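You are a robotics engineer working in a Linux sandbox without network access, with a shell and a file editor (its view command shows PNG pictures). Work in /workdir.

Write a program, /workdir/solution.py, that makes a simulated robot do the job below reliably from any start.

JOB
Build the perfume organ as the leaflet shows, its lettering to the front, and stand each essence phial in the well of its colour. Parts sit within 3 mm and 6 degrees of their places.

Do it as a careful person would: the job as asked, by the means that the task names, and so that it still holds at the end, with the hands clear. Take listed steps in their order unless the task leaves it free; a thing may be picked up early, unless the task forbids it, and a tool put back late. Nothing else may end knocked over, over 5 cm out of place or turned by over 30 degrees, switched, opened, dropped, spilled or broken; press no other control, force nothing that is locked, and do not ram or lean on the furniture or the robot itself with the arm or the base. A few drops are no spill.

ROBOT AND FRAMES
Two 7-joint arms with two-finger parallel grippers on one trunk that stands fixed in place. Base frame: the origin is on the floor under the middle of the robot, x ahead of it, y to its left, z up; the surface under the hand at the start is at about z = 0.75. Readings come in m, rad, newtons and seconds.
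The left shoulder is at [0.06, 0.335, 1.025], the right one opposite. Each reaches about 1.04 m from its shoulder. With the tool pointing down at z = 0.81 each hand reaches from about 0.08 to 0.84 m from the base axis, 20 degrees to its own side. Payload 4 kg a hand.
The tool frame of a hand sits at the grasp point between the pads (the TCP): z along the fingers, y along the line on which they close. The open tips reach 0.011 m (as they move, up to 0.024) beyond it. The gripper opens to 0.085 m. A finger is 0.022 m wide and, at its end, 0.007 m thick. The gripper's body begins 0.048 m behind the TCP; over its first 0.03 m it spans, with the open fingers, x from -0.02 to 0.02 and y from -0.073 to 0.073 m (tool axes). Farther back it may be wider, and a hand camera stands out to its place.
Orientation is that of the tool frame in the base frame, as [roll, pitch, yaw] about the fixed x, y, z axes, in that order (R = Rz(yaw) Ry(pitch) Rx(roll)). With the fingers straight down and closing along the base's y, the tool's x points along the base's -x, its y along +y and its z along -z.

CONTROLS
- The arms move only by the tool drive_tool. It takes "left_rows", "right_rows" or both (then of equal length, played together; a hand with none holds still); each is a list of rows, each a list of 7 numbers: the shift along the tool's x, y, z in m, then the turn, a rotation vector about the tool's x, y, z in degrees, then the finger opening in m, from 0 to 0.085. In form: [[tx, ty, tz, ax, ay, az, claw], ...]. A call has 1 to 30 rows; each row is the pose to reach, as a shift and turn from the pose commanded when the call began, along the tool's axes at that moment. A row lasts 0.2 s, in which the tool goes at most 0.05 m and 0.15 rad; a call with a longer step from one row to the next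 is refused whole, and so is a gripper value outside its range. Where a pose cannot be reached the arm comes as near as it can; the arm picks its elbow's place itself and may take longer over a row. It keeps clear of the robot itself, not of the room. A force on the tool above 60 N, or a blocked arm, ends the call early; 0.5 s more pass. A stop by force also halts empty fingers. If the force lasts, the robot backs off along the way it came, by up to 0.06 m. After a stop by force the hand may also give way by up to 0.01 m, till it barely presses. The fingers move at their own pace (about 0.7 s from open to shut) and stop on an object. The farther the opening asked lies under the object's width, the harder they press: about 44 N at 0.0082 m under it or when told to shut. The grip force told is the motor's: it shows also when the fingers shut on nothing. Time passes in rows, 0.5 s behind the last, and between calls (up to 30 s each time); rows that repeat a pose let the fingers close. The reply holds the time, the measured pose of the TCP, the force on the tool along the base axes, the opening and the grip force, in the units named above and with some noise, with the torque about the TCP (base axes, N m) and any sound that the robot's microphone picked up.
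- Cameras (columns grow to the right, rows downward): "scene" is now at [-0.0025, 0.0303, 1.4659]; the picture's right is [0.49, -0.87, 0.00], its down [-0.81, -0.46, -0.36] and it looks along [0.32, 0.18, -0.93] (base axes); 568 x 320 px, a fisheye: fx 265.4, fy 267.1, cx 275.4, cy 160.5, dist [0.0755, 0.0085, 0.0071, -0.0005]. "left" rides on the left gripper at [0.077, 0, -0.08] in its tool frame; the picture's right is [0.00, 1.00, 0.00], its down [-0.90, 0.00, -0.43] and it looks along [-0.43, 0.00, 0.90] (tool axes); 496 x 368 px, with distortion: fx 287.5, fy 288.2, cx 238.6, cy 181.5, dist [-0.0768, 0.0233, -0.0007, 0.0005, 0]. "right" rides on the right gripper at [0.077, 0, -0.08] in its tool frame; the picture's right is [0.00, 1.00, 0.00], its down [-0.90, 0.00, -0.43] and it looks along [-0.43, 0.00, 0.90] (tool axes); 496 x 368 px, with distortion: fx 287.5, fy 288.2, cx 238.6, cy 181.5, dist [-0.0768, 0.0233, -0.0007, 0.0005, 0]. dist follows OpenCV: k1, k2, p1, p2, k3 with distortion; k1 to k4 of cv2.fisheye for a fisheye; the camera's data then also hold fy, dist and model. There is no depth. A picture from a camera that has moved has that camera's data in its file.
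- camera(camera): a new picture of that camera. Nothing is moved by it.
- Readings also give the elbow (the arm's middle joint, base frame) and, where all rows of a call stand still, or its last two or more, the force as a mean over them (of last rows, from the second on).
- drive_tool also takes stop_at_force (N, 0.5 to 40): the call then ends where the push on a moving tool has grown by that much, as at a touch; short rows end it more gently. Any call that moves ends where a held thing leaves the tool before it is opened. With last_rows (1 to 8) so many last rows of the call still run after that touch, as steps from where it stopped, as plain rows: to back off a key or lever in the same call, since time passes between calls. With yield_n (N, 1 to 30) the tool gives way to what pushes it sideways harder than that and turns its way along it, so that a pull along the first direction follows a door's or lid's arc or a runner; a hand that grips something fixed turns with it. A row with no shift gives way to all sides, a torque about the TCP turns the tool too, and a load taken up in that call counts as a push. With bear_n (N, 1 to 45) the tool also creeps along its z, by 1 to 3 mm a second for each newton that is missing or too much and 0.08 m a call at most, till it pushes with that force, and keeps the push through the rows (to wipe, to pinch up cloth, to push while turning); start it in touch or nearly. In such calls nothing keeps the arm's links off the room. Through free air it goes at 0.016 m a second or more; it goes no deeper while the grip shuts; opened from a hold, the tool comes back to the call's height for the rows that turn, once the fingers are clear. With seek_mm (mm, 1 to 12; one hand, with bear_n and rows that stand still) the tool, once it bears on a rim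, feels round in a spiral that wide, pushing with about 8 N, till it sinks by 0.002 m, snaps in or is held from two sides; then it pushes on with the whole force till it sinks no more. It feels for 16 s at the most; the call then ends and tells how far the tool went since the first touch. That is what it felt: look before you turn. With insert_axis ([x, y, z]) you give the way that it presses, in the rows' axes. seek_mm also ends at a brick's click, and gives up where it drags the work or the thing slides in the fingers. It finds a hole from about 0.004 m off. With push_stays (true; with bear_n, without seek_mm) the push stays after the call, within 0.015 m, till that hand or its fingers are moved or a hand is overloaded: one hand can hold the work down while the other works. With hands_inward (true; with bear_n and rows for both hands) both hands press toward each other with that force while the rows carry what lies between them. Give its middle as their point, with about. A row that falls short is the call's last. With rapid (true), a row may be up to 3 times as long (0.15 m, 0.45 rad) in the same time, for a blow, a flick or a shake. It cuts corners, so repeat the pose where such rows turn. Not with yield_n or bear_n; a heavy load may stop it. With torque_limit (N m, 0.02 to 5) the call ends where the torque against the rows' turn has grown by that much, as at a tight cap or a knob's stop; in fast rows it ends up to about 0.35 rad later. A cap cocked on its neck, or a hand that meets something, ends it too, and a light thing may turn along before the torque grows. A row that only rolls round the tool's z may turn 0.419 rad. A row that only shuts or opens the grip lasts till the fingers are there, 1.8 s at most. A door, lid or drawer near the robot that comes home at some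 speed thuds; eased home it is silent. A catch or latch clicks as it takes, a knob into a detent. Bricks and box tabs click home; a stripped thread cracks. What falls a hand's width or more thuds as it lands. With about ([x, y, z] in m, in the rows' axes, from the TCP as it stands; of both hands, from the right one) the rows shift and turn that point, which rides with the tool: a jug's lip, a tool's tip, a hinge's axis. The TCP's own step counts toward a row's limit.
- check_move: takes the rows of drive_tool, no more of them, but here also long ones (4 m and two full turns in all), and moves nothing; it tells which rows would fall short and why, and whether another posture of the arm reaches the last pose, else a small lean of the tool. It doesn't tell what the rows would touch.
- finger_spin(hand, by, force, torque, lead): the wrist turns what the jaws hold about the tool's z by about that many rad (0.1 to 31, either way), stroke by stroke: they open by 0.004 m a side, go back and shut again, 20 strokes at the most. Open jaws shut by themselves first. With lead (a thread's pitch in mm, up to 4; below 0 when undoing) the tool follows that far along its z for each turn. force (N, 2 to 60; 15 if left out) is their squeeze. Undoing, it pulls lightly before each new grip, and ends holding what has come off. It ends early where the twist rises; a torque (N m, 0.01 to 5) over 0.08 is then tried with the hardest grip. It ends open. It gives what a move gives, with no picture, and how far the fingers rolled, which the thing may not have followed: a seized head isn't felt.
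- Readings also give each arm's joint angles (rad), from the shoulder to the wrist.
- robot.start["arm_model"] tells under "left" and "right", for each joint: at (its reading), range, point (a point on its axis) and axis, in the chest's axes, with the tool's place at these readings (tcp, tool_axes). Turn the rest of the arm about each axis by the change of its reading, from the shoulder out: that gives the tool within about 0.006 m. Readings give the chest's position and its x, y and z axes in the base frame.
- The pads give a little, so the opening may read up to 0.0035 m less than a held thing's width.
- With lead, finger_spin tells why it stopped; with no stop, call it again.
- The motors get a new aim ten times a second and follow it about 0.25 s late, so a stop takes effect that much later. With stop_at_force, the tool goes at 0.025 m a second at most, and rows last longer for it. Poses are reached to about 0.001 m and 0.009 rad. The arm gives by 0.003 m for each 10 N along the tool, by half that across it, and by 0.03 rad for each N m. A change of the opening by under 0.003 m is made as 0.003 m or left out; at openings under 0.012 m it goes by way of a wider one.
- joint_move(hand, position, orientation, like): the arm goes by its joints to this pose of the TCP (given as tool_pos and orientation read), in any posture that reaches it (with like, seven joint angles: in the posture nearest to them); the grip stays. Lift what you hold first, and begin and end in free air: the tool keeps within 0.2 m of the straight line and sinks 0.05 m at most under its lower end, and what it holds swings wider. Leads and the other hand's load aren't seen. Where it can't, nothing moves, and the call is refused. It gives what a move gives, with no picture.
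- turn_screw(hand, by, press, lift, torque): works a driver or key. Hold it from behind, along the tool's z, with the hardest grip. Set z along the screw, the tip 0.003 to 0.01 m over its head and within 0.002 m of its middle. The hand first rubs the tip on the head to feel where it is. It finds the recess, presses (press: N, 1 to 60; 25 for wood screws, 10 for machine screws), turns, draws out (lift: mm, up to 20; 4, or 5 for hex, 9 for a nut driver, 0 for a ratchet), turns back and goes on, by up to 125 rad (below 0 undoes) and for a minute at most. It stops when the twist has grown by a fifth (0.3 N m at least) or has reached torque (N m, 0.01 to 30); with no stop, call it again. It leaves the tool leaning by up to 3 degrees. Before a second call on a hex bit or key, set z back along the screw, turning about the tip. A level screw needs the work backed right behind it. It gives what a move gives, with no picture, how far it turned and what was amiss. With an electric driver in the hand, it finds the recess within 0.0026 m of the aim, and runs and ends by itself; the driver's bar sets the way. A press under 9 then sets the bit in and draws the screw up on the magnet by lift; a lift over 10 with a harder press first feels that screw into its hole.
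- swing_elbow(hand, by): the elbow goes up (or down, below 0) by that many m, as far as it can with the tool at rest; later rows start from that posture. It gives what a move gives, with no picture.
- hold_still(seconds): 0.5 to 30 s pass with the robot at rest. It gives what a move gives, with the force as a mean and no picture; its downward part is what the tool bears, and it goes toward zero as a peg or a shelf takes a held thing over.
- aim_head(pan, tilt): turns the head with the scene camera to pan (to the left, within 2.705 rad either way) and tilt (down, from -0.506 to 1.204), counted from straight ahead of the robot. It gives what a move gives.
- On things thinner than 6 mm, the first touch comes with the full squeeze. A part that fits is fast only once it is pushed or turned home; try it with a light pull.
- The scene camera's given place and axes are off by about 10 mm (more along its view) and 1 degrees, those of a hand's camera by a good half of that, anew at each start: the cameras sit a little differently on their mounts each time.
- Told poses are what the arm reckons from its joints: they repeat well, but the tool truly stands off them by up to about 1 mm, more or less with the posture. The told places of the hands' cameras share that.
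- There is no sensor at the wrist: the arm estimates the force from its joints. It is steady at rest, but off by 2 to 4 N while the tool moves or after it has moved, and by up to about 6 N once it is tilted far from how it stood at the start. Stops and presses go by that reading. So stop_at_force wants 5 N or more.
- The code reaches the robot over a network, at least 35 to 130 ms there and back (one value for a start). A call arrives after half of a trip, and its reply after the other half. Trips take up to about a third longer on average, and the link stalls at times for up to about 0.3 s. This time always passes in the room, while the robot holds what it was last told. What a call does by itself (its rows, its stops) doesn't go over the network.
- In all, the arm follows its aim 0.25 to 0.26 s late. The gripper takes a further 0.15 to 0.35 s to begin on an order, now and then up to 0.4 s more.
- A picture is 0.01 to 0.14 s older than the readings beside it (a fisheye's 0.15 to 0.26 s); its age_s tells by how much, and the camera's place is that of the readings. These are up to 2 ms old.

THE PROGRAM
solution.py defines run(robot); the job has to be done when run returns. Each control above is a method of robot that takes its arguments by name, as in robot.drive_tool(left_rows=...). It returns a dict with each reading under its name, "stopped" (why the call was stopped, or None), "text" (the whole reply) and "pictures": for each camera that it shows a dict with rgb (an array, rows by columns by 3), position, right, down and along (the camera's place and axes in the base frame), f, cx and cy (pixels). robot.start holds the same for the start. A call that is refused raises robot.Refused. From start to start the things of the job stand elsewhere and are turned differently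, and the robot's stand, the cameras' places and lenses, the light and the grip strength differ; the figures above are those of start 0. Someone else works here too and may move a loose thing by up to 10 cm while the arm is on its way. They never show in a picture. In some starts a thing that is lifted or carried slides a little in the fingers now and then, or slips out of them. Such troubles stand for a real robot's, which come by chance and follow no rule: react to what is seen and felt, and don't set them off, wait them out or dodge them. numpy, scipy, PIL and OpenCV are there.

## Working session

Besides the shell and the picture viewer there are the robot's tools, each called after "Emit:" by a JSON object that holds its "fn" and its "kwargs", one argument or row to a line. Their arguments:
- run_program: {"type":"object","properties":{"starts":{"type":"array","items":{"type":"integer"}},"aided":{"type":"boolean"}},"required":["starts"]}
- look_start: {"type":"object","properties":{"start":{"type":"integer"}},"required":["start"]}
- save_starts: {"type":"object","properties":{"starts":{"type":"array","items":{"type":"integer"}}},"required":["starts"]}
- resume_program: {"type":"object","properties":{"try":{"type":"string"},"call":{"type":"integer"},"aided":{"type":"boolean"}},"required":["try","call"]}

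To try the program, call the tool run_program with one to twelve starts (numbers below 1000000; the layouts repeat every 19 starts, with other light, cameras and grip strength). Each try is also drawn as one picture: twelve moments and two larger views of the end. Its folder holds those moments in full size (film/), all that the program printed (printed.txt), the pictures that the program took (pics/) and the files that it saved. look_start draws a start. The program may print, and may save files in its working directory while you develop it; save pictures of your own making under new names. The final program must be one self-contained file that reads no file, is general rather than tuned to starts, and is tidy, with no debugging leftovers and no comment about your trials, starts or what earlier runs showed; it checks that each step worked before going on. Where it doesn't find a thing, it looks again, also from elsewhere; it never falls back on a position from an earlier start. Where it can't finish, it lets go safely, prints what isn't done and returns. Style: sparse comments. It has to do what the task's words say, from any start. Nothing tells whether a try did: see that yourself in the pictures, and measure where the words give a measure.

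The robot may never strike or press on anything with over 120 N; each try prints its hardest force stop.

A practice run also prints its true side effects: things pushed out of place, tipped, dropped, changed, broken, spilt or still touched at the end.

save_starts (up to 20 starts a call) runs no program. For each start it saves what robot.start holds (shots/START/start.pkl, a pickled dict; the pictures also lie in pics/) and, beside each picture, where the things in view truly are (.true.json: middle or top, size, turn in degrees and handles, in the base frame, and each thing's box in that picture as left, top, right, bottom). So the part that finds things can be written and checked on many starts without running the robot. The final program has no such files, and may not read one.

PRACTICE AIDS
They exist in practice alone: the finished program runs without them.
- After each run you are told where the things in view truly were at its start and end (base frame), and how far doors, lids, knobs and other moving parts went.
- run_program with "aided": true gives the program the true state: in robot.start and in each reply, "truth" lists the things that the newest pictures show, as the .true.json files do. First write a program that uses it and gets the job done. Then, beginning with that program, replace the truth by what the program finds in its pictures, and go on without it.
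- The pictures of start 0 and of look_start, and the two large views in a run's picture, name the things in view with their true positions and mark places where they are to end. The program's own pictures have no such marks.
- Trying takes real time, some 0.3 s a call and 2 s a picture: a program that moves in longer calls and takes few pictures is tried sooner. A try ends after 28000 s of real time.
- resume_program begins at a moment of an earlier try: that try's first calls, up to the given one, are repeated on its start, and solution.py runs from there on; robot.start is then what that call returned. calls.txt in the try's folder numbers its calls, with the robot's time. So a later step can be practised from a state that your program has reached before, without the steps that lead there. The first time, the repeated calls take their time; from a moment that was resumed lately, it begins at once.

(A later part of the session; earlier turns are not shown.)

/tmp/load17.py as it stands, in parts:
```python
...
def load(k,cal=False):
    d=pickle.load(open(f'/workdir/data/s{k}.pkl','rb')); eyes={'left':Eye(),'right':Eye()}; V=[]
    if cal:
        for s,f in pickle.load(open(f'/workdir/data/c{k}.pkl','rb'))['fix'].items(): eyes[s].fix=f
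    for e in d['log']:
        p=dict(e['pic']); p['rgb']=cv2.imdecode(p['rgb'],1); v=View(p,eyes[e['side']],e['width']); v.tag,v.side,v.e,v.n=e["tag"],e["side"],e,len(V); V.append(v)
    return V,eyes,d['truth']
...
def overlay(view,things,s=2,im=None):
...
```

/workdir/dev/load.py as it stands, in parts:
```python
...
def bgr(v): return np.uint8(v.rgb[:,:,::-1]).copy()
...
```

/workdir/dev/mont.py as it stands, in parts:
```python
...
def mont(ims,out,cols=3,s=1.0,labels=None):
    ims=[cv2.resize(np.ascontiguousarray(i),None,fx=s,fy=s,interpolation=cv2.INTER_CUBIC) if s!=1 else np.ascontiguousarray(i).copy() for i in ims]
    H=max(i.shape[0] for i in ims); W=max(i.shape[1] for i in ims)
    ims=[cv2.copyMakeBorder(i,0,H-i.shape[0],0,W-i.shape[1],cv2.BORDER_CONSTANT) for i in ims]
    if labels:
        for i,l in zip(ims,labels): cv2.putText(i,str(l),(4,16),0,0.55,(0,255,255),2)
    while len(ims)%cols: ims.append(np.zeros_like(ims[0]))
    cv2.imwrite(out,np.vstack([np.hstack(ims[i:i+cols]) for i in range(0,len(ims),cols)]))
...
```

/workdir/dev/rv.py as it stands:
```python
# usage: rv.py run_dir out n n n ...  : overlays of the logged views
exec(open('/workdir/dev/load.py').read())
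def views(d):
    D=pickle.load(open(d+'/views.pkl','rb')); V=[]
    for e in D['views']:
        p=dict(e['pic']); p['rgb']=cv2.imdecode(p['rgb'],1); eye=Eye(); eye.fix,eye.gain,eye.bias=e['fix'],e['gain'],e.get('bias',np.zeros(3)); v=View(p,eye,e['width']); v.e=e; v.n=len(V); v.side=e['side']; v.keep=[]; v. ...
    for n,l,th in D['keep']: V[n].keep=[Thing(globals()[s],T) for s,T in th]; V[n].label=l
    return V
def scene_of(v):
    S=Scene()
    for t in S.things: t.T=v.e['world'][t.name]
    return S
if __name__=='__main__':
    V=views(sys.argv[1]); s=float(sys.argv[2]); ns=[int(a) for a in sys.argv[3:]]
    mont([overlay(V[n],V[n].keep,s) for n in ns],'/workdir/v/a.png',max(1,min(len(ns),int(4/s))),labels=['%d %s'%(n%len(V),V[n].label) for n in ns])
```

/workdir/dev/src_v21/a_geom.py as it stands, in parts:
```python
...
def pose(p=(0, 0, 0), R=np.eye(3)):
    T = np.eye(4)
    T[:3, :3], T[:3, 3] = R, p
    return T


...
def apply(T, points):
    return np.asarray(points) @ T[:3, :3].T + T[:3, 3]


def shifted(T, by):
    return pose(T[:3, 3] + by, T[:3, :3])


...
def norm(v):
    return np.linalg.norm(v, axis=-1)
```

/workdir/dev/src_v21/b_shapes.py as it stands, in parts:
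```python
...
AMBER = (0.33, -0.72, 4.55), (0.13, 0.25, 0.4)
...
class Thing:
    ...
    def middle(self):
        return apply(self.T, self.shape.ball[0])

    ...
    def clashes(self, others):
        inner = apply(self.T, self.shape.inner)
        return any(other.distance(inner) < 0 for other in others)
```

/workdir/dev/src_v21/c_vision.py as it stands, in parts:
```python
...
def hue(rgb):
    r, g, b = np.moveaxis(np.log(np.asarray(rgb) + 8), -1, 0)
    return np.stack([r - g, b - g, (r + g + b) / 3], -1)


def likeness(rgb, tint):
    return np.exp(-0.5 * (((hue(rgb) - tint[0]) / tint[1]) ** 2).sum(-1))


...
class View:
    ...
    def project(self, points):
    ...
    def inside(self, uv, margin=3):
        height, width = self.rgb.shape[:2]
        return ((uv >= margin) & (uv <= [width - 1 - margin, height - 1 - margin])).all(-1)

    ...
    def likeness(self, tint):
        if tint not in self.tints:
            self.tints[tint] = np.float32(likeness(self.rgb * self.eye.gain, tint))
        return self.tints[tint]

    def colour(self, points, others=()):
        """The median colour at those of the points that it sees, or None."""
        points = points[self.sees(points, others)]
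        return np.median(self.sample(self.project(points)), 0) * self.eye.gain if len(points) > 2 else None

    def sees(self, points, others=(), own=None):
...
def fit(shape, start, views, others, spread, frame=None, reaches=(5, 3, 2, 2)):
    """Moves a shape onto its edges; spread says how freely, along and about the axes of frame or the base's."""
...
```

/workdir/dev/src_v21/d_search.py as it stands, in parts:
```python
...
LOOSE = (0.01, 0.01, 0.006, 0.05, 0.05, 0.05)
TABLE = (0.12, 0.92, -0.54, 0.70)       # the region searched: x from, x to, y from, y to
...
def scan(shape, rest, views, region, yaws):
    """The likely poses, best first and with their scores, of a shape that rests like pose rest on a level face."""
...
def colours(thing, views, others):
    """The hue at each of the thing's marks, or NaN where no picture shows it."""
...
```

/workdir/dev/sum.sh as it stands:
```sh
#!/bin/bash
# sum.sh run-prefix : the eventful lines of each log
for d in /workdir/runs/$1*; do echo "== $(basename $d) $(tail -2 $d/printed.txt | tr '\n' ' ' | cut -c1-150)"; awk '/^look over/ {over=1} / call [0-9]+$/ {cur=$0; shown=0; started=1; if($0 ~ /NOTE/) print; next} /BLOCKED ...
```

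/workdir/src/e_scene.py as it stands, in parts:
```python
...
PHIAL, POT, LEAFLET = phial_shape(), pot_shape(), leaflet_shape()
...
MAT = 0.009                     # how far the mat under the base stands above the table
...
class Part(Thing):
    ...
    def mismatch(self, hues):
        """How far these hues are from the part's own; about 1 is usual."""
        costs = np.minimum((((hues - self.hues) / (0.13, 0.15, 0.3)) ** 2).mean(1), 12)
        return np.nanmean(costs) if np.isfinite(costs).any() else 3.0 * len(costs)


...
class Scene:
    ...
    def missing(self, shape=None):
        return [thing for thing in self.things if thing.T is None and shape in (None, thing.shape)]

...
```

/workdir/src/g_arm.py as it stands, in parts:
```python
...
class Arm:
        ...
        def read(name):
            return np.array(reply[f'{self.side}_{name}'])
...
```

View /workdir/v/a.png

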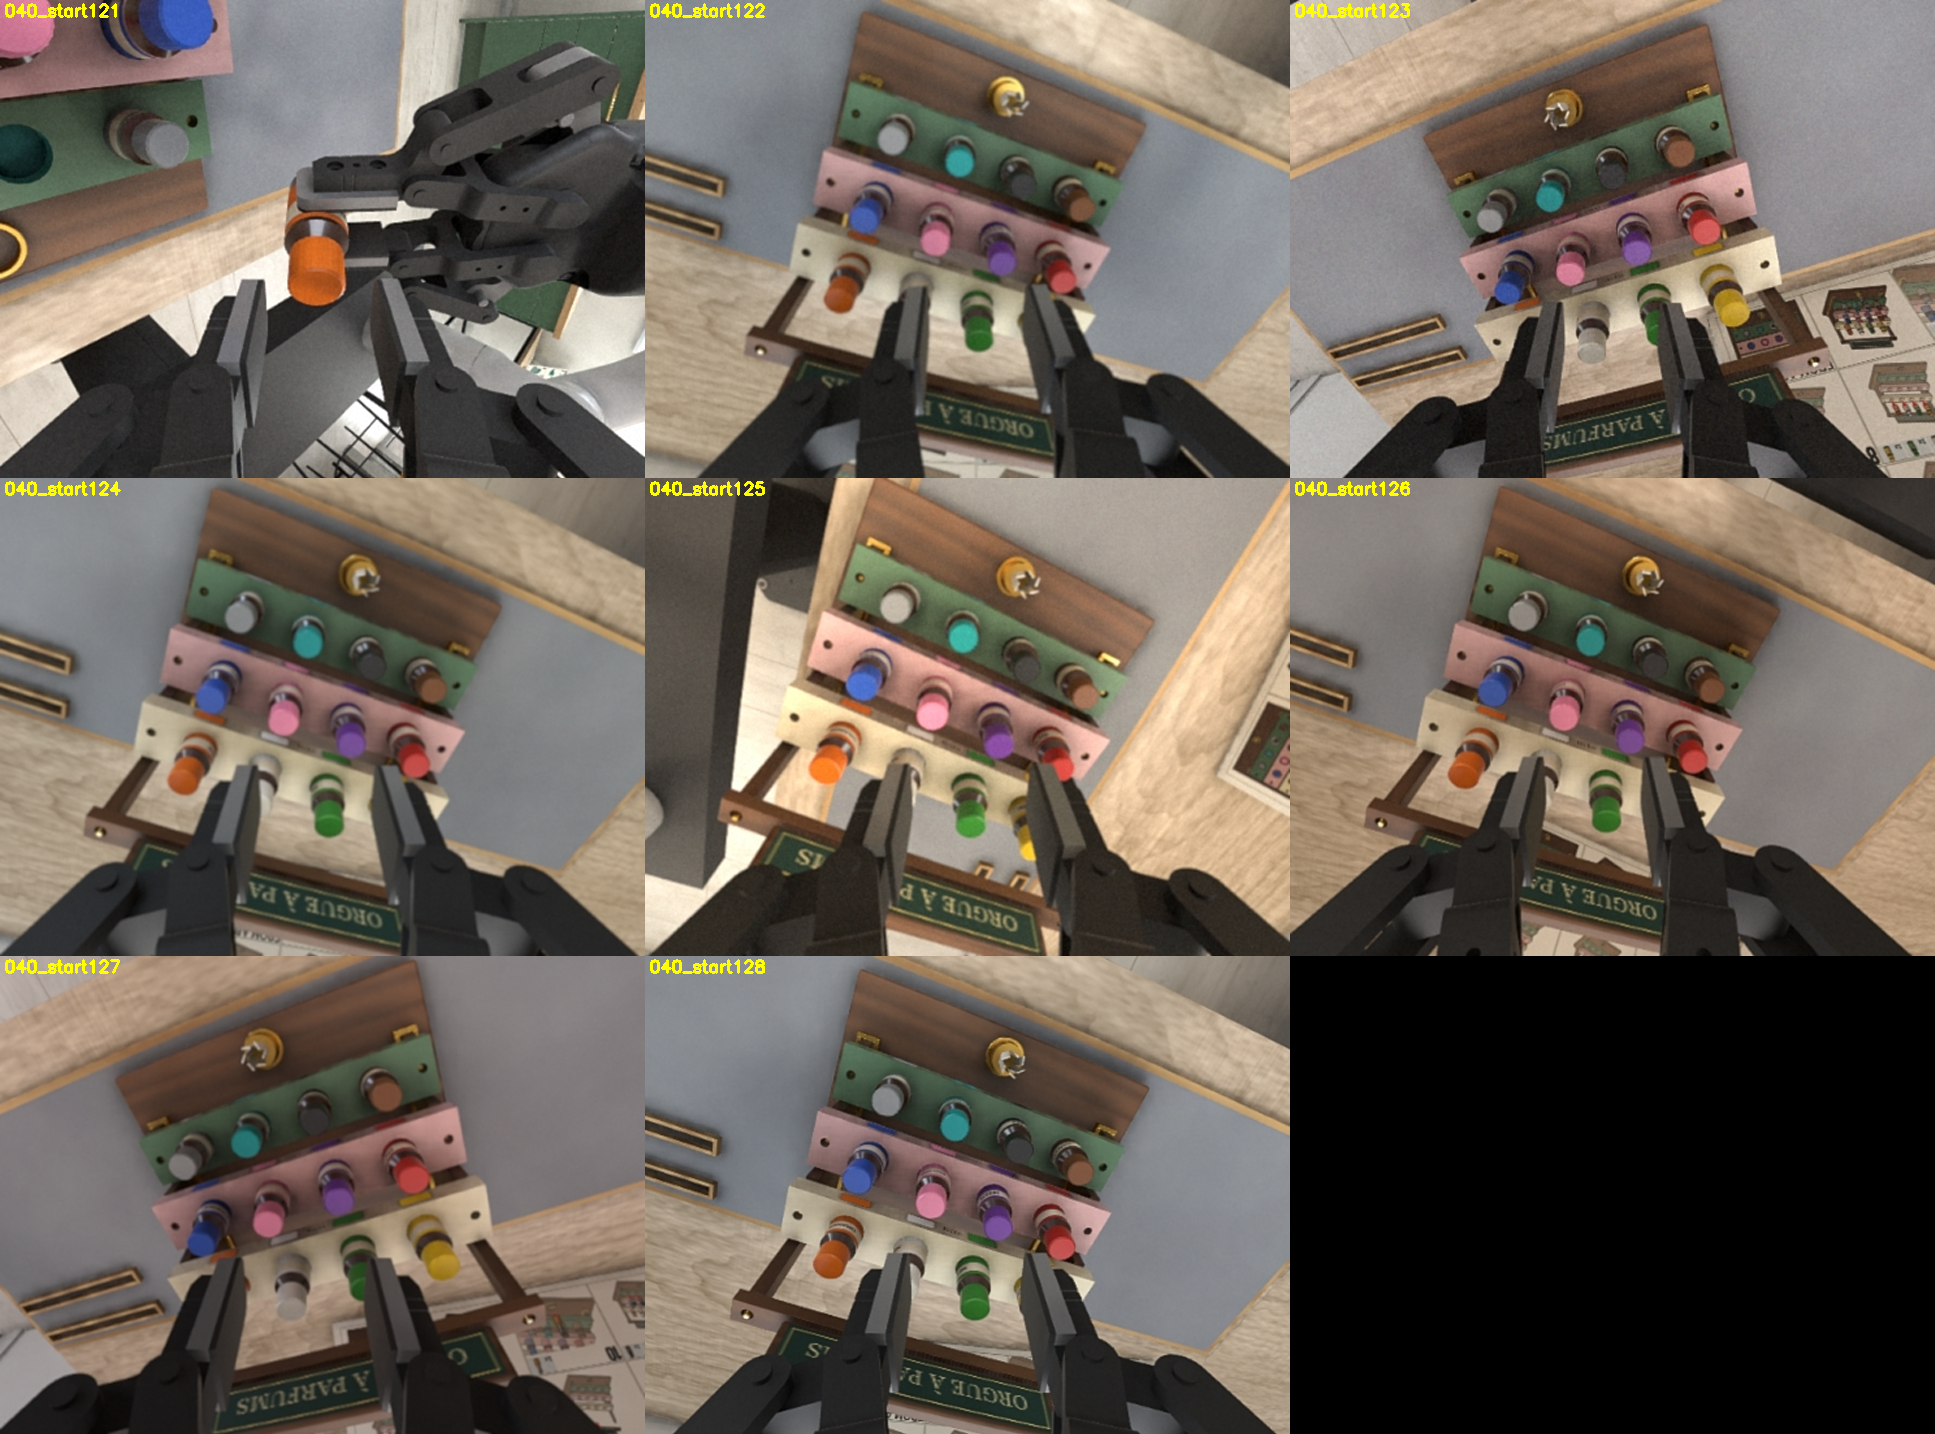

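```bash
cd /workdir && python3 - <<'EOF'
import pickle,numpy as np
d=pickle.load(open('/workdir/runs/041_start121/views.pkl','rb'))
for c in d['calls'][:12]: print(c[0],c[1],c[2],c[3],c[4][3])
EOF
dev/sum.sh 040 130 30 | grep -v "121" | head -60
```

```text
1 camera None None None
2 camera None None None
3 drive_tool 1033.2 None [0.3044, 0.3199, 0.8765]
4 drive_tool 1034.8 None [0.3043, 0.3196, 0.8473]
5 drive_tool 1036.9 None [0.3046, 0.3201, 0.8778]
6 drive_tool 1039.5 None [0.3045, 0.3203, 0.8867]
7 drive_tool 1053.5 None [0.3805, -0.05, 1.1313]
8 joint_move 1056.5 None [0.3806, -0.0492, 1.1309]
9 drive_tool 1060.3 None [0.4204, -0.5593, 1.1217]
10 drive_tool 1065.7 None [0.4204, -0.5589, 1.1218]
11 drive_tool 1067.5 None [0.4205, -0.5589, 1.1218]
12 drive_tool 1068.5 None [0.4205, -0.5588, 1.1218]
left cheek right 4.0 call 71
 SLID 31 0.88 0.88 61 [  8.2   0.1  14.2  -0.1 -53.8   0.3]
cream tier left 1.2 call 153
 SLID 59 0.99 0.94 124 [-0.1  0.1  2.4  0.   1.9 -0.2]
orange phial right 2.5 call 259
TROUBLE 274 ('the orange phial slipped out of the fingers',) None
  found orange phial 0.83 hue 0.2 lean 88 [534.2 -97.6 769.7]
  found orange phial 0.83 hue 0.2 lean 88 [534.2 -97.6 769.7]
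teal phial NOTE aside left [357.1 319.3 759.5] call 287
teal phial NOTE aside left [357.1 319.3 759.5] call 287
TROUBLE 308 ('the teal phial is not where it was',) None
  found teal phial 0.57 hue 0.2 lean 85 [363.  319.8 758.5]
  found teal phial 0.57 hue 0.2 lean 85 [363.  319.8 758.5]
teal phial right 5.6 call 448
  NOTE SHORT 449 ["right hand out of reach, approached as far as the arm can: row 7 (row 7: the arm would meet the robot's body; s
TROUBLE 450 ('the right arm stopped: fell short',) None
teal phial right 7.0 call 450
  NOTE SHORT 451 ['right hand out of reach, approached as far as the arm can: row 8 (row 8: the arm would meet the other arm; shor
TROUBLE 452 ('the right arm stopped: fell short',) None
teal phial right 9.5 call 508
TROUBLE 514 ('the teal phial is not where it was',) None
  NOTE SHORT 515 ['right hand out of reach, approached as far as the arm can: row 2 (row 2: the arm would meet the other arm; shor
TROUBLE 516 ('the right arm stopped: fell short',) None
 sweep for teal phial [0.3 0.3 0.8]
  NOTE SHORT 517 ['right hand out of reach, approached as far as the arm can: row 2 (row 2: the arm would meet the other arm; shor
TROUBLE 518 ('the right arm stopped: fell short',) None
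 sweep for teal phial [0.3 0.3 0.8]
  NOTE SHORT 519 ['right hand out of reach, approached as far as the arm can: row 2 (row 2: the arm would meet the other arm; shor
TROUBLE 520 ('the right arm stopped: fell short',) None
 sweep for teal phial [0.3 0.3 0.8]
== 040_start122 The perfume organ is built and filled. calls 506 sim 957.9 pics 155 real 918 
right cheek right 2.0 call 97
 BLOCKED [-0.6  0.3  7.4  4.6 -0.6 -5.1] [-0.5  1.3 -0.7] stopped in row 11 
 SEEK [-0.2  0.9  0.2  5.2  1.2 10. ] [6.8 0.6 5. ] None
crest left 1.9 call 182
 SLID 69 0.84 0.31 75 [ 0.1 -0.4 -0.6  0.7 24.4  0.9]
pink phial left 2.2 call 340
 SLID 110 0.94 0.83 36 [   3.3    0.1   -0.6   -0.3 -115.8   -0.1]
 BLOCKED [-0.4 -0.1 13.1 -4.9 -1.7 -6.4] [0.6 0.3 0.6] stopped in row 7 (
 SEEK [ 2.7  0.7  2.2 -1.9  0.3 -4.5] [2.2 0.4 2.2] stopped in row 3 (left hand): it sank and bears again, or is
== 040_start123 The perfume organ is built and filled. calls 487 sim 880.7 pics 154 real 841 
== 040_start124 The perfume organ is built and filled. calls 534 sim 1018.6 pics 164 real 930 
left cheek left 6.3 call 67
 BLOCKED [ 0.7 -0.   7.7 -1.1 -2.1  2.3] [ 1.2 -2.7  0.9] stopped in row 9 (
 SEEK [ 0.5  1.1 -0.5 15.8 -1.3  0.7] [ 0.3 -2.8  2.9] stopped in row 3 (left hand): it sank and bears again, or is
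right cheek right 2.0 call 95
 BLOCKED [-0.  -0.2  7.5  2.9  5.6  0.6] [ 0.2  1.3 -0.2] stopped in row 9 (
 SEEK [ 0.2  0.3  0.7 -1.9 16.2 10.2] [1.8 3.7 4.7] None
cream tier left 1.8 call 165
TROUBLE 173 ('the fingers meet something at the cream tier',) None
 NOTE escape left [280.  193.2 949.2]
 NOTE escape left [279.9 193.1 989.3]
== 040_start125 The perfume organ is built and filled. calls 607 sim 1091.3 pics 196 real 1029 
left cheek right 1.8 call 77
TROUBLE 90 ('the left cheek slipped out of the fingers',) None
  found left cheek 0.78 hue 0.2 lean 85 [ 536.8 -283.5  771.4]
  found left cheek 0.78 hue 0.2 lean 85 [ 536.8 -283.5  771.4]
  found yellow phial 0.79 hue 0.2 lean 90 [ 450.2 -336.2  771. ]
  found yellow phial 0.79 hue 0.2 lean 90 [ 450.2 -336.2  771. ]
teal phial NOTE aside right [474.7  97.  771.2] call 102
```

```bash
cd /workdir && python3 - <<'EOF'
import glob,re,collections
for r in ('037','038','039','040'):
    C=collections.Counter(); N=collections.Counter()
    for f in sorted(glob.glob(f'runs/{r}_*/log.txt')):
        cur=None
        for l in open(f):
            m=re.match(r'(\S.*?) (left|right) \d.* call',l)
            if m: cur=m.group(1).split()[-1]; N[cur]+=1; first=True
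            if l.startswith(' BLOCKED') and first: C[cur]+=1; first=False; 
    print(r,{k:(C[k],N[k]) for k in N})
EOF
dev/sum.sh 040 130 30 | sed -n '/040_start125/,$p' | cut -c1-130 | head -70
```

```text
037 {'cheek': (8, 8), 'tier': (0, 4)}
038 {'cheek': (2, 16), 'tier': (0, 28), 'crest': (1, 9), 'phial': (0, 97), 'pot': (0, 8)}
039 {'cheek': (7, 25), 'tier': (2, 35), 'crest': (1, 12), 'phial': (0, 134), 'pot': (0, 11)}
040 {'cheek': (3, 18), 'tier': (0, 26), 'crest': (0, 8), 'phial': (1, 100), 'pot': (0, 7)}
== 040_start125 The perfume organ is built and filled. calls 607 sim 1091.3 pics 196 real 1029 
left cheek right 1.8 call 77
TROUBLE 90 ('the left cheek slipped out of the fingers',) None
  found left cheek 0.78 hue 0.2 lean 85 [ 536.8 -283.5  771.4]
  found left cheek 0.78 hue 0.2 lean 85 [ 536.8 -283.5  771.4]
  found yellow phial 0.79 hue 0.2 lean 90 [ 450.2 -336.2  771. ]
  found yellow phial 0.79 hue 0.2 lean 90 [ 450.2 -336.2  771. ]
teal phial NOTE aside right [474.7  97.  771.2] call 102
purple phial NOTE aside right [355.1 107.5 771.3] call 142
blue phial NOTE aside right [305.3 111.8 771.3] call 158
brown phial NOTE aside right [524.4  92.9 771.2] call 174
green phial NOTE aside right [351.8 209.6 758.5] call 303
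== 040_start126 The perfume organ is built and filled. calls 669 sim 1346.0 pics 225 real 1277 

 sweep for strip pot None
 sweep for strip pot [0.4 0.3 0.8]
left cheek left 3.7 call 136
TROUBLE 151 ('the left cheek slipped out of the fingers',) None
  found left cheek 0.78 hue 0.0 lean 7 [405.9 258.  773.1]
pink tier left 3.2 call 228
TROUBLE 231 ('the crest is not where it was',) None
black phial right 1.8 call 496
TROUBLE 500 ('the black phial is not where it was',) None
  found strip pot 0.83 hue 0.6 lean 0 [211.6 148.7 751. ]
 sweep for black phial [0.2 0.1 0.8]
 NOTE escape left [161.8 130.3 949.6]
 NOTE escape left [161.8 130.2 989.6]
  found black phial 0.73 hue 0.1 lean 0 [ 273.3 -164.8  760.3]
== 040_start127 The perfume organ is built and filled. calls 490 sim 862.0 pics 154 real 829 
== 040_start128 The perfume organ is built and filled. calls 483 sim 894.1 pics 154 real 852 
```

```bash
cd /workdir && grep -n -A4 -B6 "TROUBLE \(231\|500\)" runs/040_start126/log.txt | cut -c1-190; grep -n "pot\|sweep" runs/040_start126/log.txt | cut -c1-150 | head; python3 - <<'EOF'
exec(open('/workdir/dev/rv.py').read().split("if __name__")[0])
V=views('/workdir/runs/040_start126')
P=Thing(POT,pose([0.2116,0.1487,0.751]))
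vs=[v for v in V[:70] if v.inside(v.project(P.middle[None]))[0]]
print([(v.n,v.side,round(v.sees(apply(P.T,POT.inner)).mean(),2)) for v in vs])
mont([overlay(v,[P],0.75) for v in vs[:15]],'/workdir/v/a.png',5,labels=[str(v.n) for v in vs[:15]])
EOF
```

```text
156- in [ 0.2  0.   0.3 -0.2 -3.  -2.3] [ 0.7 -0.8  0.9] stopped in row 19 
157-  confirm green tier [87] 0.98 0.98 219 hue 0.2 [ 0.2 -0.5  0.1 -1.4  0.   6.2]
158-pink tier left 3.2 call 228
159-  confirm pink tier [88] 1.00 1.00 219 hue 0.1 [-0.5  0.2  0.2 -1.5  0.   1.3]
160-    nb cream tier 88 1.00 140
161-    nb crest 88 0.26 93
162:TROUBLE 231 ('the crest is not where it was',) None
163-  confirm pink tier [89, 90, 91, 92, 93, 94] 1.00 1.00 1219 hue 0.1 [ 0.2 -0.2  0.  -1.8  1.1 -0.7]
164-  confirm cream tier [89, 90, 91, 92, 93, 94] 0.85 0.74 701 hue 0.0 [-0.4  0.   0.3 -2.3  1.8  0.7]
165-  confirm crest [89, 90, 91, 92, 93, 94] 0.83 0.80 1181 hue 0.4 [-0.2  0.1  0.6  0.7  2.1 -1.7]
166-   refit | 0.00 0.00 0 [0. 0. 0. 0. 0. 0.] | 0.00 0.00 0 [0. 0. 0. 0. 0. 0.]
--
338- seat 0.97 142 [ 0.1 -0.2  0.3 -0.   0.  -0.4]
339- in [-1.1  0.4 -0.7  2.1  1.2 -4.9] [ 0.9 -1.4  3.1] stopped in row 19 
340-  confirm brown phial [169] 0.80 0.58 46 hue 0.1 [ 1.2 -0.1 -0.2 -0.3  0.3  0. ]
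341-black phial right 1.8 call 496
342-   refit | 0.33 0.29 112 [-1.1 -0.1 -0.2  0.1 -0.8  0.1] | 0.51 0.42 60 [   0.2   -0.6   -0.6   -6.9 -161.8   -0.5]
343-  confirm black phial [170] 0.33 0.29 112 hue 0.6 [ 1.   0.5 -0.2 -0.4  0.7  0.1]
344:TROUBLE 500 ('the black phial is not where it was',) None
345-  confirm base [171, 172, 173, 174, 175, 176] 0.84 0.82 1724 hue 0.0 [-0.   0.5 -0.5  1.5  2.7 -0.5]
346-  confirm green tier [171, 172, 173, 174, 175, 176] 0.97 0.97 819 hue 0.5 [ 0.2 -0.3  0.1  0.4 -2.5 -1.1]
347-   refit | 0.71 0.52 215 [ 0.6  0.4 -0.2 -0.3  0.2 -0.1] | 0.73 0.57 216 [  0.5  -0.2  -0.2 -13.4   2.6   0. ]
348-  confirm brown phial [171, 172, 173, 174, 175, 176] 0.71 0.52 215 hue 0.0 [-0.6 -0.4 -0.2  0.3 -0.2 -0.1]
25: sweep for strip pot None
52: sweep for strip pot [0.4 0.3 0.8]
354:  found strip pot 0.83 hue 0.6 lean 0 [211.6 148.7 751. ]
355: sweep for black phial [0.2 0.1 0.8]
363:  confirm strip pot [177, 178, 179, 180, 181, 182] 0.86 0.83 361 hue 0.8 [-0.1 -0.1 -0.3  0.4 -0.1 -0. ]
388:  confirm strip pot [183, 184, 185, 186, 187, 188, 189, 190, 191, 192, 193, 194] 0.92 0.84 365 hue 1.1 [ 0.4 -0.4  0.8 -0.3 -0.2 -0. ]
429:strip pot right 2.5 call 633
430:  confirm strip pot [213] 0.78 0.76 58 hue 0.7 [-0.5  0.4 -0.  -0.4  0.6 -0. ]
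431:  confirm strip pot [214] 0.82 0.77 58 hue 0.5 [-0.2  0.2 -0.2 -0.3  0.9 -0. ]
432:  confirm strip pot [215] 0.95 0.92 58 hue 0.2 [-0.7  0.2 -0.4 -0.4  2.  -0.1]
[(4, 'right', np.float64(1.0)), (5, 'right', np.float64(1.0)), (6, 'right', np.float64(1.0)), (7, 'right', np.float64(1.0)), (8, 'right', np.float64(1.0)), (9, 'right', np.float64(1.0)), (13, 'left', np.float64(1.0)), (14, 'left', np.float64(1.0)), (15, 'left', np.float64(1.0)), (16, 'left', np.float64(1.0)), (17, 'left', np.float64(0.72)), (18, 'left', np.float64(1.0)), (19, 'left', np.float64(1.0)), (20, 'left', np.float64(0.94)), (21, 'left', np.float64(0.75)), (22, 'left', np.float64(1.0)), (24, 'right', np.float64(1.0)), (25, 'right', np.float64(0.88)), (26, 'right', np.float64(1.0)), (32, 'right', np.float64(1.0)), (33, 'right', np.float64(0.98)), (36, 'left', np.float64(0.84)), (37, 'left', np.float64(1.0)), (38, 'left', np.float64(1.0)), (39, 'left', np.float64(1.0)), (41, 'left', np.float64(1.0)), (42, 'left', np.float64(1.0)), (43, 'left', np.float64(0.0)), (44, 'left', np.float64(1.0)), (45, 'left', np.float64(0.98)), (50, 'right', np.float64(1.0)), (51, 'right', np.float64(1.0)), (54, 'left', np.float64(1.0)), (55, 'left', np.float64(1.0)), (56, 'left', np.float64(1.0)), (57, 'left', np.float64(1.0)), (63, 'left', np.float64(1.0)), (64, 'left', np.float64(0.33)), (65, 'left', np.float64(0.13)), (66, 'left', np.float64(1.0))]
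```

View /workdir/v/a.png

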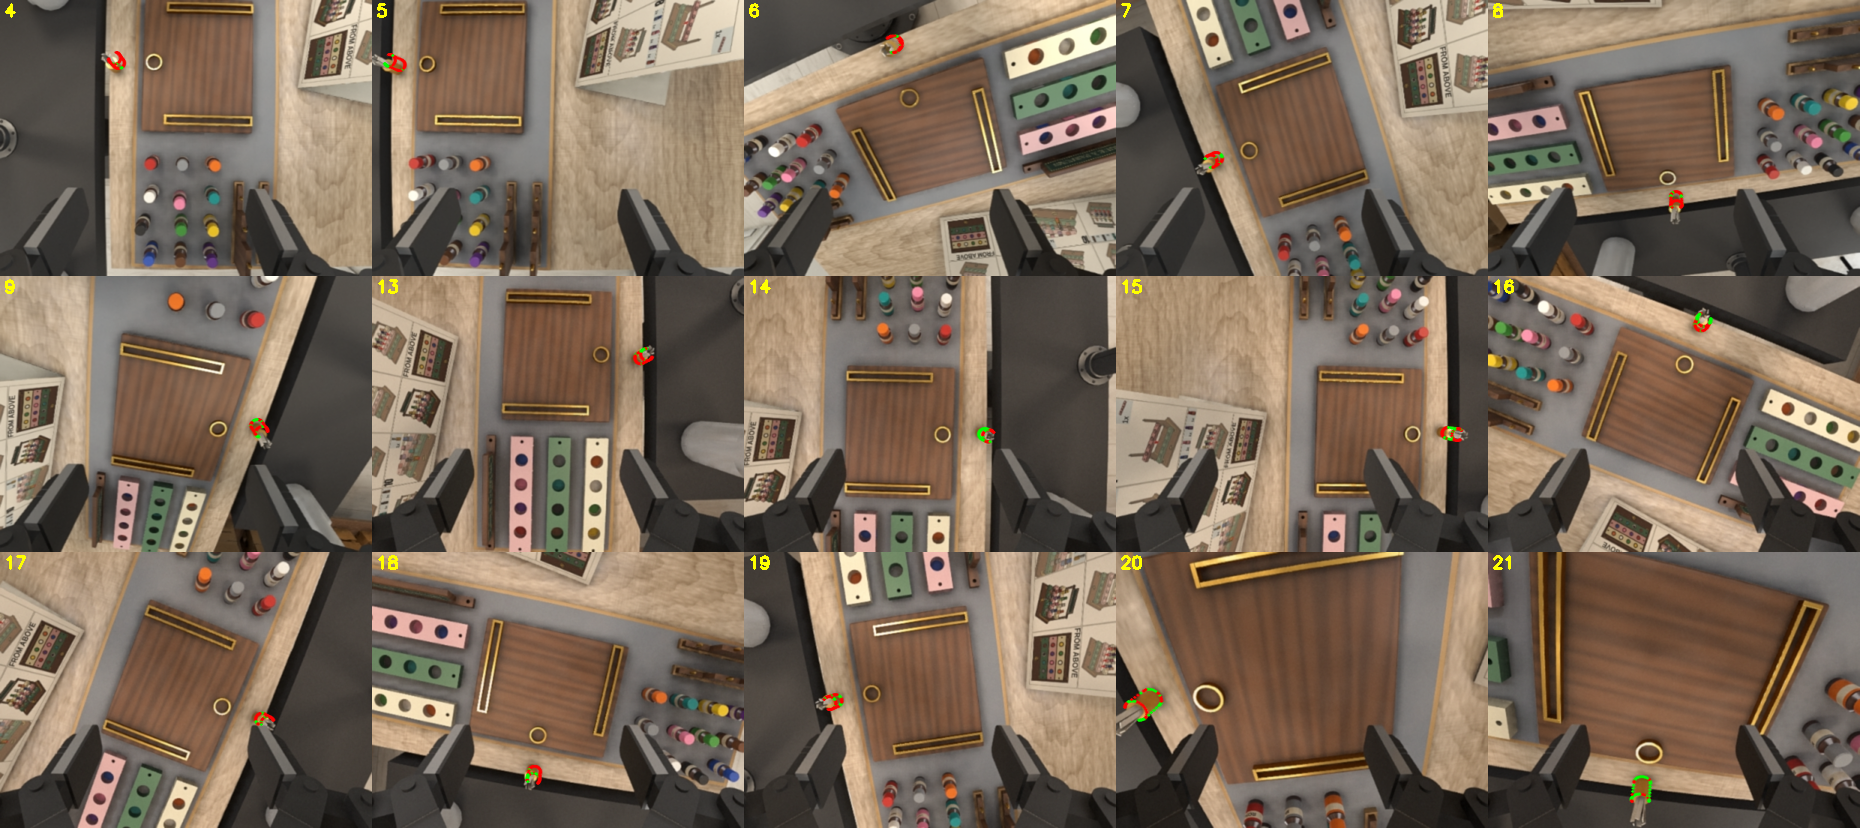

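```bash
cd /workdir && cat > dev/t_p9.py <<'EOF'
exec(open('/workdir/dev/rv.py').read().split("if __name__")[0])
V=views('/workdir/runs/040_start126')
for v in V[:28]:
    w=[u for u in V[28:] if u.side==v.side][0]; v.eye.fix,v.eye.gain=w.eye.fix,w.eye.gain
S=scene_of(V[28])
for vs in (V[:20],V[28:40],V[46:58]):
    print([v.n for v in vs],{v.side for v in vs})
    hits=scan(POT,shifted(POT.rests[0],(S.level-MAT/2)*Z),vs,TABLE,[0])
    known=S.known(); k=0
    for sc,T in hits:
        if Thing(POT,shifted(T,MAT/2*Z)).clashes(known): continue
        true=norm(T[:2,3]-[0.2116,0.1487])<0.012
        if k<8 or true:
            f=max((fit(POT,shifted(T,Z*up),vs,known,LOOSE) for up in (-MAT/2,MAT/2)),key=lambda f:f.support); f=fit(POT,f.T,vs,known,LOOSE)
            print(k,'%.3f'%sc,T[:3,3]*1000,'%.2f %d'%(f.support,f.count),f.T[:3,3]*1000,'hue %.1f'%S.parts[-1].mismatch(colours(Thing(POT,f.T),vs,known)),'TRUE'*int(true))
        k+=1
EOF
python3 dev/t_p9.py; sed -n 20,60p runs/040_start126/log.txt | grep -v confirm | cut -c1-150
```

```text
[0, 1, 2, 3, 4, 5, 6, 7, 8, 9, 10, 11, 12, 13, 14, 15, 16, 17, 18, 19] {'right', 'left'}
[28, 29, 30, 31, 32, 33, 34, 35, 36, 37, 38, 39] {'right', 'left'}
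[46, 47, 48, 49, 50, 51, 52, 53, 54, 55, 56, 57] {'right', 'left'}
  found teal phial 0.76 hue 0.0 lean 0 [ 407.3 -107.3  760.4]
  found grey phial 0.72 hue 0.0 lean 0 [350.8 -47.2 759.9]
   refit | 0.53 0.52 479 [ 0.4  2.8 -5.7 -0.3  0.  -0. ] | 0.80 0.81 458 [   3.5   -0.2  -18.9  -19.9 -119.7   -1.9]
cal left 14 [ 1.3  3.1 -6.9  2.8  8.8 -3. ] [382.6 147.  758.1] -91.27417321233759
cal right 11 [ 7.9 -2.   2.4 14.1 -8.6  4.9] [382.6 146.9 759.6] -91.54419706908934
 sweep for strip pot None
   refit | 0.70 0.63 964 [ 0.3  0.1 -1.3  1.8 -0.9  4.9] | 0.70 0.64 966 [ 0.4  0.1 -1.5  2.3 -2.1  3.9]
   refit | 0.67 0.64 1141 [ 0.2  0.1 -1.1  1.5 -0.2  2.8] | 0.67 0.64 1142 [ 0.3  0.3 -1.2  2.6 -0.4  2.5]
   refit | 0.75 0.67 493 [-0.   0.2 -0.4  1.   0.6 -0. ] | 0.76 0.69 494 [-0.4  0.5 -0.6  8.1  8.7 -2.5]
   refit | 0.62 0.56 477 [ 0.1  0.1  0.7  0.4 -0.6  0. ] | 0.65 0.62 473 [  1.2   0.3   2.2   3.2 -23.6  41.2]
   refit | 0.72 0.66 555 [-0.1 -0.1 -0.7 -0.5  0.7 -0. ] | 0.74 0.67 555 [ -0.1  -0.3  -0.9  -3.5  -2.2 -41.7]
   refit | 0.74 0.72 496 [ 0.4  0.2  0.3 -1.1  0.3 -0. ] | 0.74 0.70 498 [  0.7  -0.    0.3  -5.1  -8.4 -18.8]
   refit | 0.42 0.36 223 [ 0.9  0.3 -1.1 -0.3  0.2 -0. ] | 0.94 0.94 89 [  -0.    -4.   -21.2 -130.3    2.2   -0.1]
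 sweep for strip pot [0.4 0.3 0.8]
   refit | 0.52 0.46 339 [-0.  -0.3  0.3 -0.3  0.5  0. ] | 0.53 0.52 331 [-0.1 -0.1  0.5 16.2 12.   5.9]
   refit | 0.39 0.37 229 [ 0.7  0.5 -0.5 -0.1  0.1  0. ] | 0.45 0.43 273 [  0.2  -0.7   3.9 -67.   29.9  -4.3]
```

```bash
cd /workdir && grep -n "AMBER\|^PAPER" src/*.py | cut -c1-170; cat > dev/t_p10.py <<'EOF'
exec(open('/workdir/dev/rv.py').read().split("if __name__")[0])
V=views('/workdir/runs/040_start126')
for v in V[:28]:
    w=[u for u in V[28:] if u.side==v.side][0]; v.eye.fix,v.eye.gain=w.eye.fix,w.eye.gain
S=scene_of(V[28]); P=Thing(POT,pose([0.2116,0.1487,0.751]))
for vs in (V[:20],V[28:40],V[46:58]):
    hits=scan(POT,shifted(POT.rests[0],(S.level-MAT/2)*Z),vs,TABLE,[0]); print(len(hits),[(round(float(s),3),(T[:2,3]*1000).round()) for s,T in hits[:8]])
    f=fit(POT,P.T,vs,S.known(),LOOSE); print(f.support,f.count,f.T[:3,3]*1000, colours(P,vs,S.known()))
    for v in vs:
        c=v.colour(apply(P.T,POT.core))
        if c is not None: print('  ',v.n,hue(c),'%.2f'%likeness(c,AMBER))
ims=[]
for v in [V[n] for n in (4,7,8,9,14,16,18,19,32,33,37,38)]:
    u,w=v.project(P.middle[None])[0].astype(int); im=cv2.copyMakeBorder(bgr(v),40,40,40,40,0)[w:w+80,u:u+80]; ims.append(cv2.resize(im,None,fx=3,fy=3))
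mont(ims,'/workdir/v/a.png',6)
EOF
python3 dev/t_p10.py
```

```text
src/b_shapes.py:164:AMBER = (0.33, -0.72, 4.55), (0.13, 0.25, 0.4)
src/b_shapes.py:269:    s.paint(np.vstack([ring(8, 8, 9), ring(8, 8, 18)]), AMBER)
src/e_scene.py:77:        pot = Part('strip pot', POT, [AMBER[0], PAPER], self.base, (0, RING_Y, BOARD))
7 [(0.346, array([212., 147.])), (0.136, array([308., 515.])), (0.103, array([325.,  37.])), (0.097, array([482., 257.])), (0.095, array([478.,  32.])), (0.086, array([300., 147.])), (0.062, array([332., 260.]))]
0.0 0 [211.6 148.7 751. ] [[nan nan nan]
 [nan nan nan]]
   4 [ 0.2  -0.4   4.97] 0.15
   5 [ 0.36 -0.75  4.54] 0.97
   6 [ 0.24 -0.59  4.76] 0.60
   7 [ 0.22 -0.6   4.68] 0.60
   8 [ 0.37 -0.74  4.39] 0.88
   9 [ 0.29 -0.6   4.57] 0.85
   12 [ 0.34 -0.75  4.56] 0.99
   13 [ 0.16 -0.55  4.71] 0.30
   14 [ 0.14 -0.32  4.94] 0.06
   15 [ 0.19 -0.54  4.79] 0.36
   16 [ 0.17 -0.31  5.07] 0.05
   17 [ 0.28 -0.66  4.62] 0.88
   18 [ 0.19 -0.54  4.87] 0.32
   19 [ 0.15 -0.56  4.89] 0.23
12 [(0.396, array([212., 147.])), (0.185, array([308., 515.])), (0.128, array([482., 257.])), (0.095, array([332., 260.])), (0.087, array([325.,  37.])), (0.085, array([298., 152.])), (0.08, array([475.,  32.])), (0.034, array([ 405., -163.]))]
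0.0 0 [211.6 148.7 751. ] [[nan nan nan]
 [nan nan nan]]
   32 [ 0.17 -0.37  5.08] 0.07
   33 [ 0.35 -0.74  4.53] 0.98
   36 [ 0.34 -0.79  4.57] 0.96
   37 [ 0.18 -0.56  4.75] 0.35
   38 [ 0.2  -0.28  5.01] 0.06
   39 [ 0.2  -0.62  4.72] 0.50
11 [(0.248, array([212., 147.])), (0.243, array([305., 512.])), (0.107, array([325.,  35.])), (0.089, array([330., 260.])), (0.072, array([300., 145.])), (0.068, array([300., 152.])), (0.067, array([482., 257.])), (0.059, array([292., 152.]))]
0.0 0 [211.6 148.7 751. ] [[nan nan nan]
 [nan nan nan]]
   50 [ 0.07 -0.23  5.31] 0.00
   51 [ 0.3  -0.68  4.65] 0.93
   54 [ 0.32 -0.74  4.65] 0.97
   55 [ 0.22 -0.55  4.69] 0.50
   56 [ 0.14 -0.38  5.04] 0.06
   57 [ 0.2  -0.44  4.82] 0.25
```

View /workdir/v/a.png

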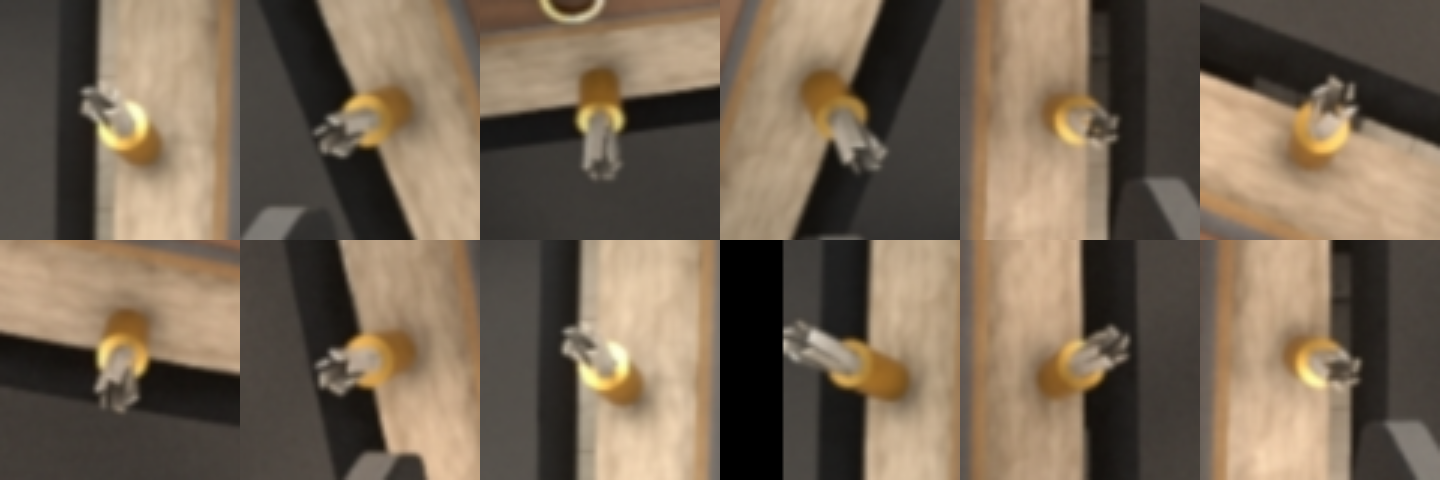

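```bash
cd /workdir && head -4 runs/040_start126/log.txt | cut -c1-150; grep -h "found leaflet" runs/03[6-9]*/log.txt runs/040*/log.txt | sort | uniq | awk '{print $3,$5,$7}' | sort -n | tr '\n' ';' | cut -c1-1500; echo; for f in runs/03[89]*/log.txt runs/040*/log.txt; do echo -n "$(basename $(dirname $f)) "; grep -m1 "found leaflet" $f | cut -c16-90 || echo; done; sed -n 278,292p src/b_shapes.py
```

```text
  found leaflet 0.84 hue 0.1 lean 60 [633.  310.9 753.4]
   refit | 0.35 0.21 2347 [ 0.  -0.  -9.8  5.8  0.1  0.8] | 0.34 0.20 2410 [  0.4   0.8  -5.6   2.9 127.4 -23.1]
   refit | 0.32 0.17 2505 [-0.3 -0.2 -9.7 -1.1 -2.5  5.6] | 0.33 0.23 2204 [   2.1   -1.   -12.1  -37.3 -143.1   16.3]
  found left cheek 0.72 hue 0.1 lean 0 [ 514.  -174.   759.1]
0.62 0.2 60;0.67 0.1 60;0.75 0.3 60;0.77 0.3 60;0.78 0.2 60;0.78 0.2 60;0.78 0.2 60;0.78 0.3 60;0.79 0.2 60;0.83 0.3 60;0.83 0.4 60;0.84 0.1 60;0.84 0.2 60;0.84 0.3 60;0.84 0.4 60;0.84 0.4 60;0.85 0.2 60;0.85 0.3 60;0.86 0.1 60;0.86 0.2 60;0.86 0.2 60;0.86 0.4 60;0.87 0.1 60;0.87 0.2 60;0.87 0.2 60;0.87 0.2 60;0.87 0.2 60;0.87 0.3 60;0.88 0.1 60;0.88 0.2 60;0.88 0.2 60;0.88 0.2 60;0.88 0.3 60;0.89 0.2 60;0.89 0.2 60;0.91 0.1 60;0.91 0.1 60;

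038_start102  0.85 hue 0.2 lean 60 [716.8 340.4 753.7]
038_start103  0.91 hue 0.1 lean 60 [757.1 212.8 753. ]
038_start104  0.83 hue 0.3 lean 60 [635.4 276.6 753.8]
038_start105  0.67 hue 0.1 lean 60 [750.1 317.3 754.8]
038_start106  0.84 hue 0.4 lean 60 [685.2 185.4 753.1]
038_start107  0.87 hue 0.2 lean 60 [631.9 311.6 753.5]
038_start108  0.78 hue 0.2 lean 60 [753.5 161.8 753.2]
038_start109  0.89 hue 0.2 lean 60 [789.2 303.3 754.6]
039_start110  0.88 hue 0.3 lean 60 [778.8 167.9 753.6]
039_start111  0.87 hue 0.2 lean 60 [610.7 199.9 753.9]
039_start112  0.86 hue 0.2 lean 60 [590.6 315.6 753.5]
039_start113  0.86 hue 0.1 lean 60 [568.8 338.1 753.5]
039_start114  0.88 hue 0.1 lean 60 [630.8 284.6 753. ]
039_start115  0.87 hue 0.3 lean 60 [635.  151.3 753.9]
039_start116  0.62 hue 0.2 lean 60 [603.5 293.2 754.1]
039_start117  0.86 hue 0.4 lean 60 [740.8 224.7 754.7]
039_start118  0.84 hue 0.4 lean 60 [610.5 225.5 752.9]
039_start119  0.91 hue 0.1 lean 60 [762.1 227.2 753.4]
039_start120  0.88 hue 0.2 lean 60 [727.9 218.6 754.1]
040_start121  0.87 hue 0.1 lean 60 [714.9 340.7 753.2]
040_start122  0.88 hue 0.2 lean 60 [755.8 213.1 754.4]
040_start123  0.85 hue 0.3 lean 60 [635.1 276.  753.2]
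040_start124  0.89 hue 0.2 lean 60 [753.4 317.3 753.7]
040_start125  0.88 hue 0.2 lean 60 [683.6 186.1 752.6]
040_start126  0.84 hue 0.1 lean 60 [633.  310.9 753.4]
040_start127  0.87 hue 0.2 lean 60 [753.9 161.9 753.6]
040_start128  0.79 hue 0.2 lean 60 [786.7 305.8 754. ]
def leaflet_shape():
    s = Shape(360, 0.55)
    s.box(-225, 225, 0, 305, -6, 0)
    s.outline(-210, 210, 0, 300, 0, 0, 12)
    for y in (95, 184, 270):
        s.line((-200, y, 0), (200, y, 0), step=12)
    s.outline(109, 193, 13, 81, 0, -1, 3)
    s.paint([(x, y, 0) for x in range(115, 190, 8) for y in (18, 24, 77)], DARK_WOOD)
    s.mark(s.core / MM)
    s.rests = [pose(R=turn(X, 60))]
    return s


def tip_reach(width):
    """How far the finger tips stand beyond the TCP at this opening."""
```

```bash
cd /workdir && sed -n 1,25p runs/040_start126/log.txt | grep found | cut -c1-100 | head -9; python3 - <<'EOF'
exec(open('/workdir/dev/rv.py').read().split("if __name__")[0])
V=views('/workdir/runs/040_start126')
for n in (19,20,28,40,58,70):
    S=scene_of(V[n]); P=Thing(POT,pose([0.2116,0.1487,0.751]))
    print(n,V[n].e['call'],[(t.name,t.T[:3,3]) for t in S.known() if P.clashes([t])], [t.name for t in S.missing()][:4])
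EOF
grep -n "def clashes" -A12 src/b_shapes.py
```

```text
  found leaflet 0.84 hue 0.1 lean 60 [633.  310.9 753.4]
  found left cheek 0.72 hue 0.1 lean 0 [ 514.  -174.   759.1]
  found right cheek 0.67 hue 0.0 lean 0 [ 462.1 -172.9  759.5]
  found green tier 0.94 hue 0.3 lean 0 [380.4 437.3 758.5]
  found pink tier 0.94 hue 0.2 lean 0 [456.5 435.5 758.5]
  found cream tier 0.96 hue 0.2 lean 0 [304.6 438.9 758.9]
  found crest 0.76 hue 0.3 lean 0 [521.7 434.1 758. ]
  found yellow phial 0.78 hue 0.2 lean 0 [ 405.5 -166.4  760.6]
  found green phial 0.71 hue 0.0 lean 0 [ 347.5 -164.9  760.4]
19 45 [] ['leaflet', 'left cheek', 'right cheek', 'green tier']
20 47 [('black phial', array([0.21, 0.15, 0.75]))] ['strip pot']
28 69 [('black phial', array([0.21, 0.15, 0.75]))] ['strip pot']
40 96 [('black phial', array([0.21, 0.15, 0.75]))] ['strip pot']
58 140 [('black phial', array([0.21, 0.15, 0.75]))] ['strip pot']
70 176 [('black phial', array([0.21, 0.15, 0.75]))] ['strip pot']
334:    def clashes(self, others):
335-        inner = apply(self.T, self.shape.inner)
336-        return any(other.distance(inner) < 0 for other in others)
337-
```

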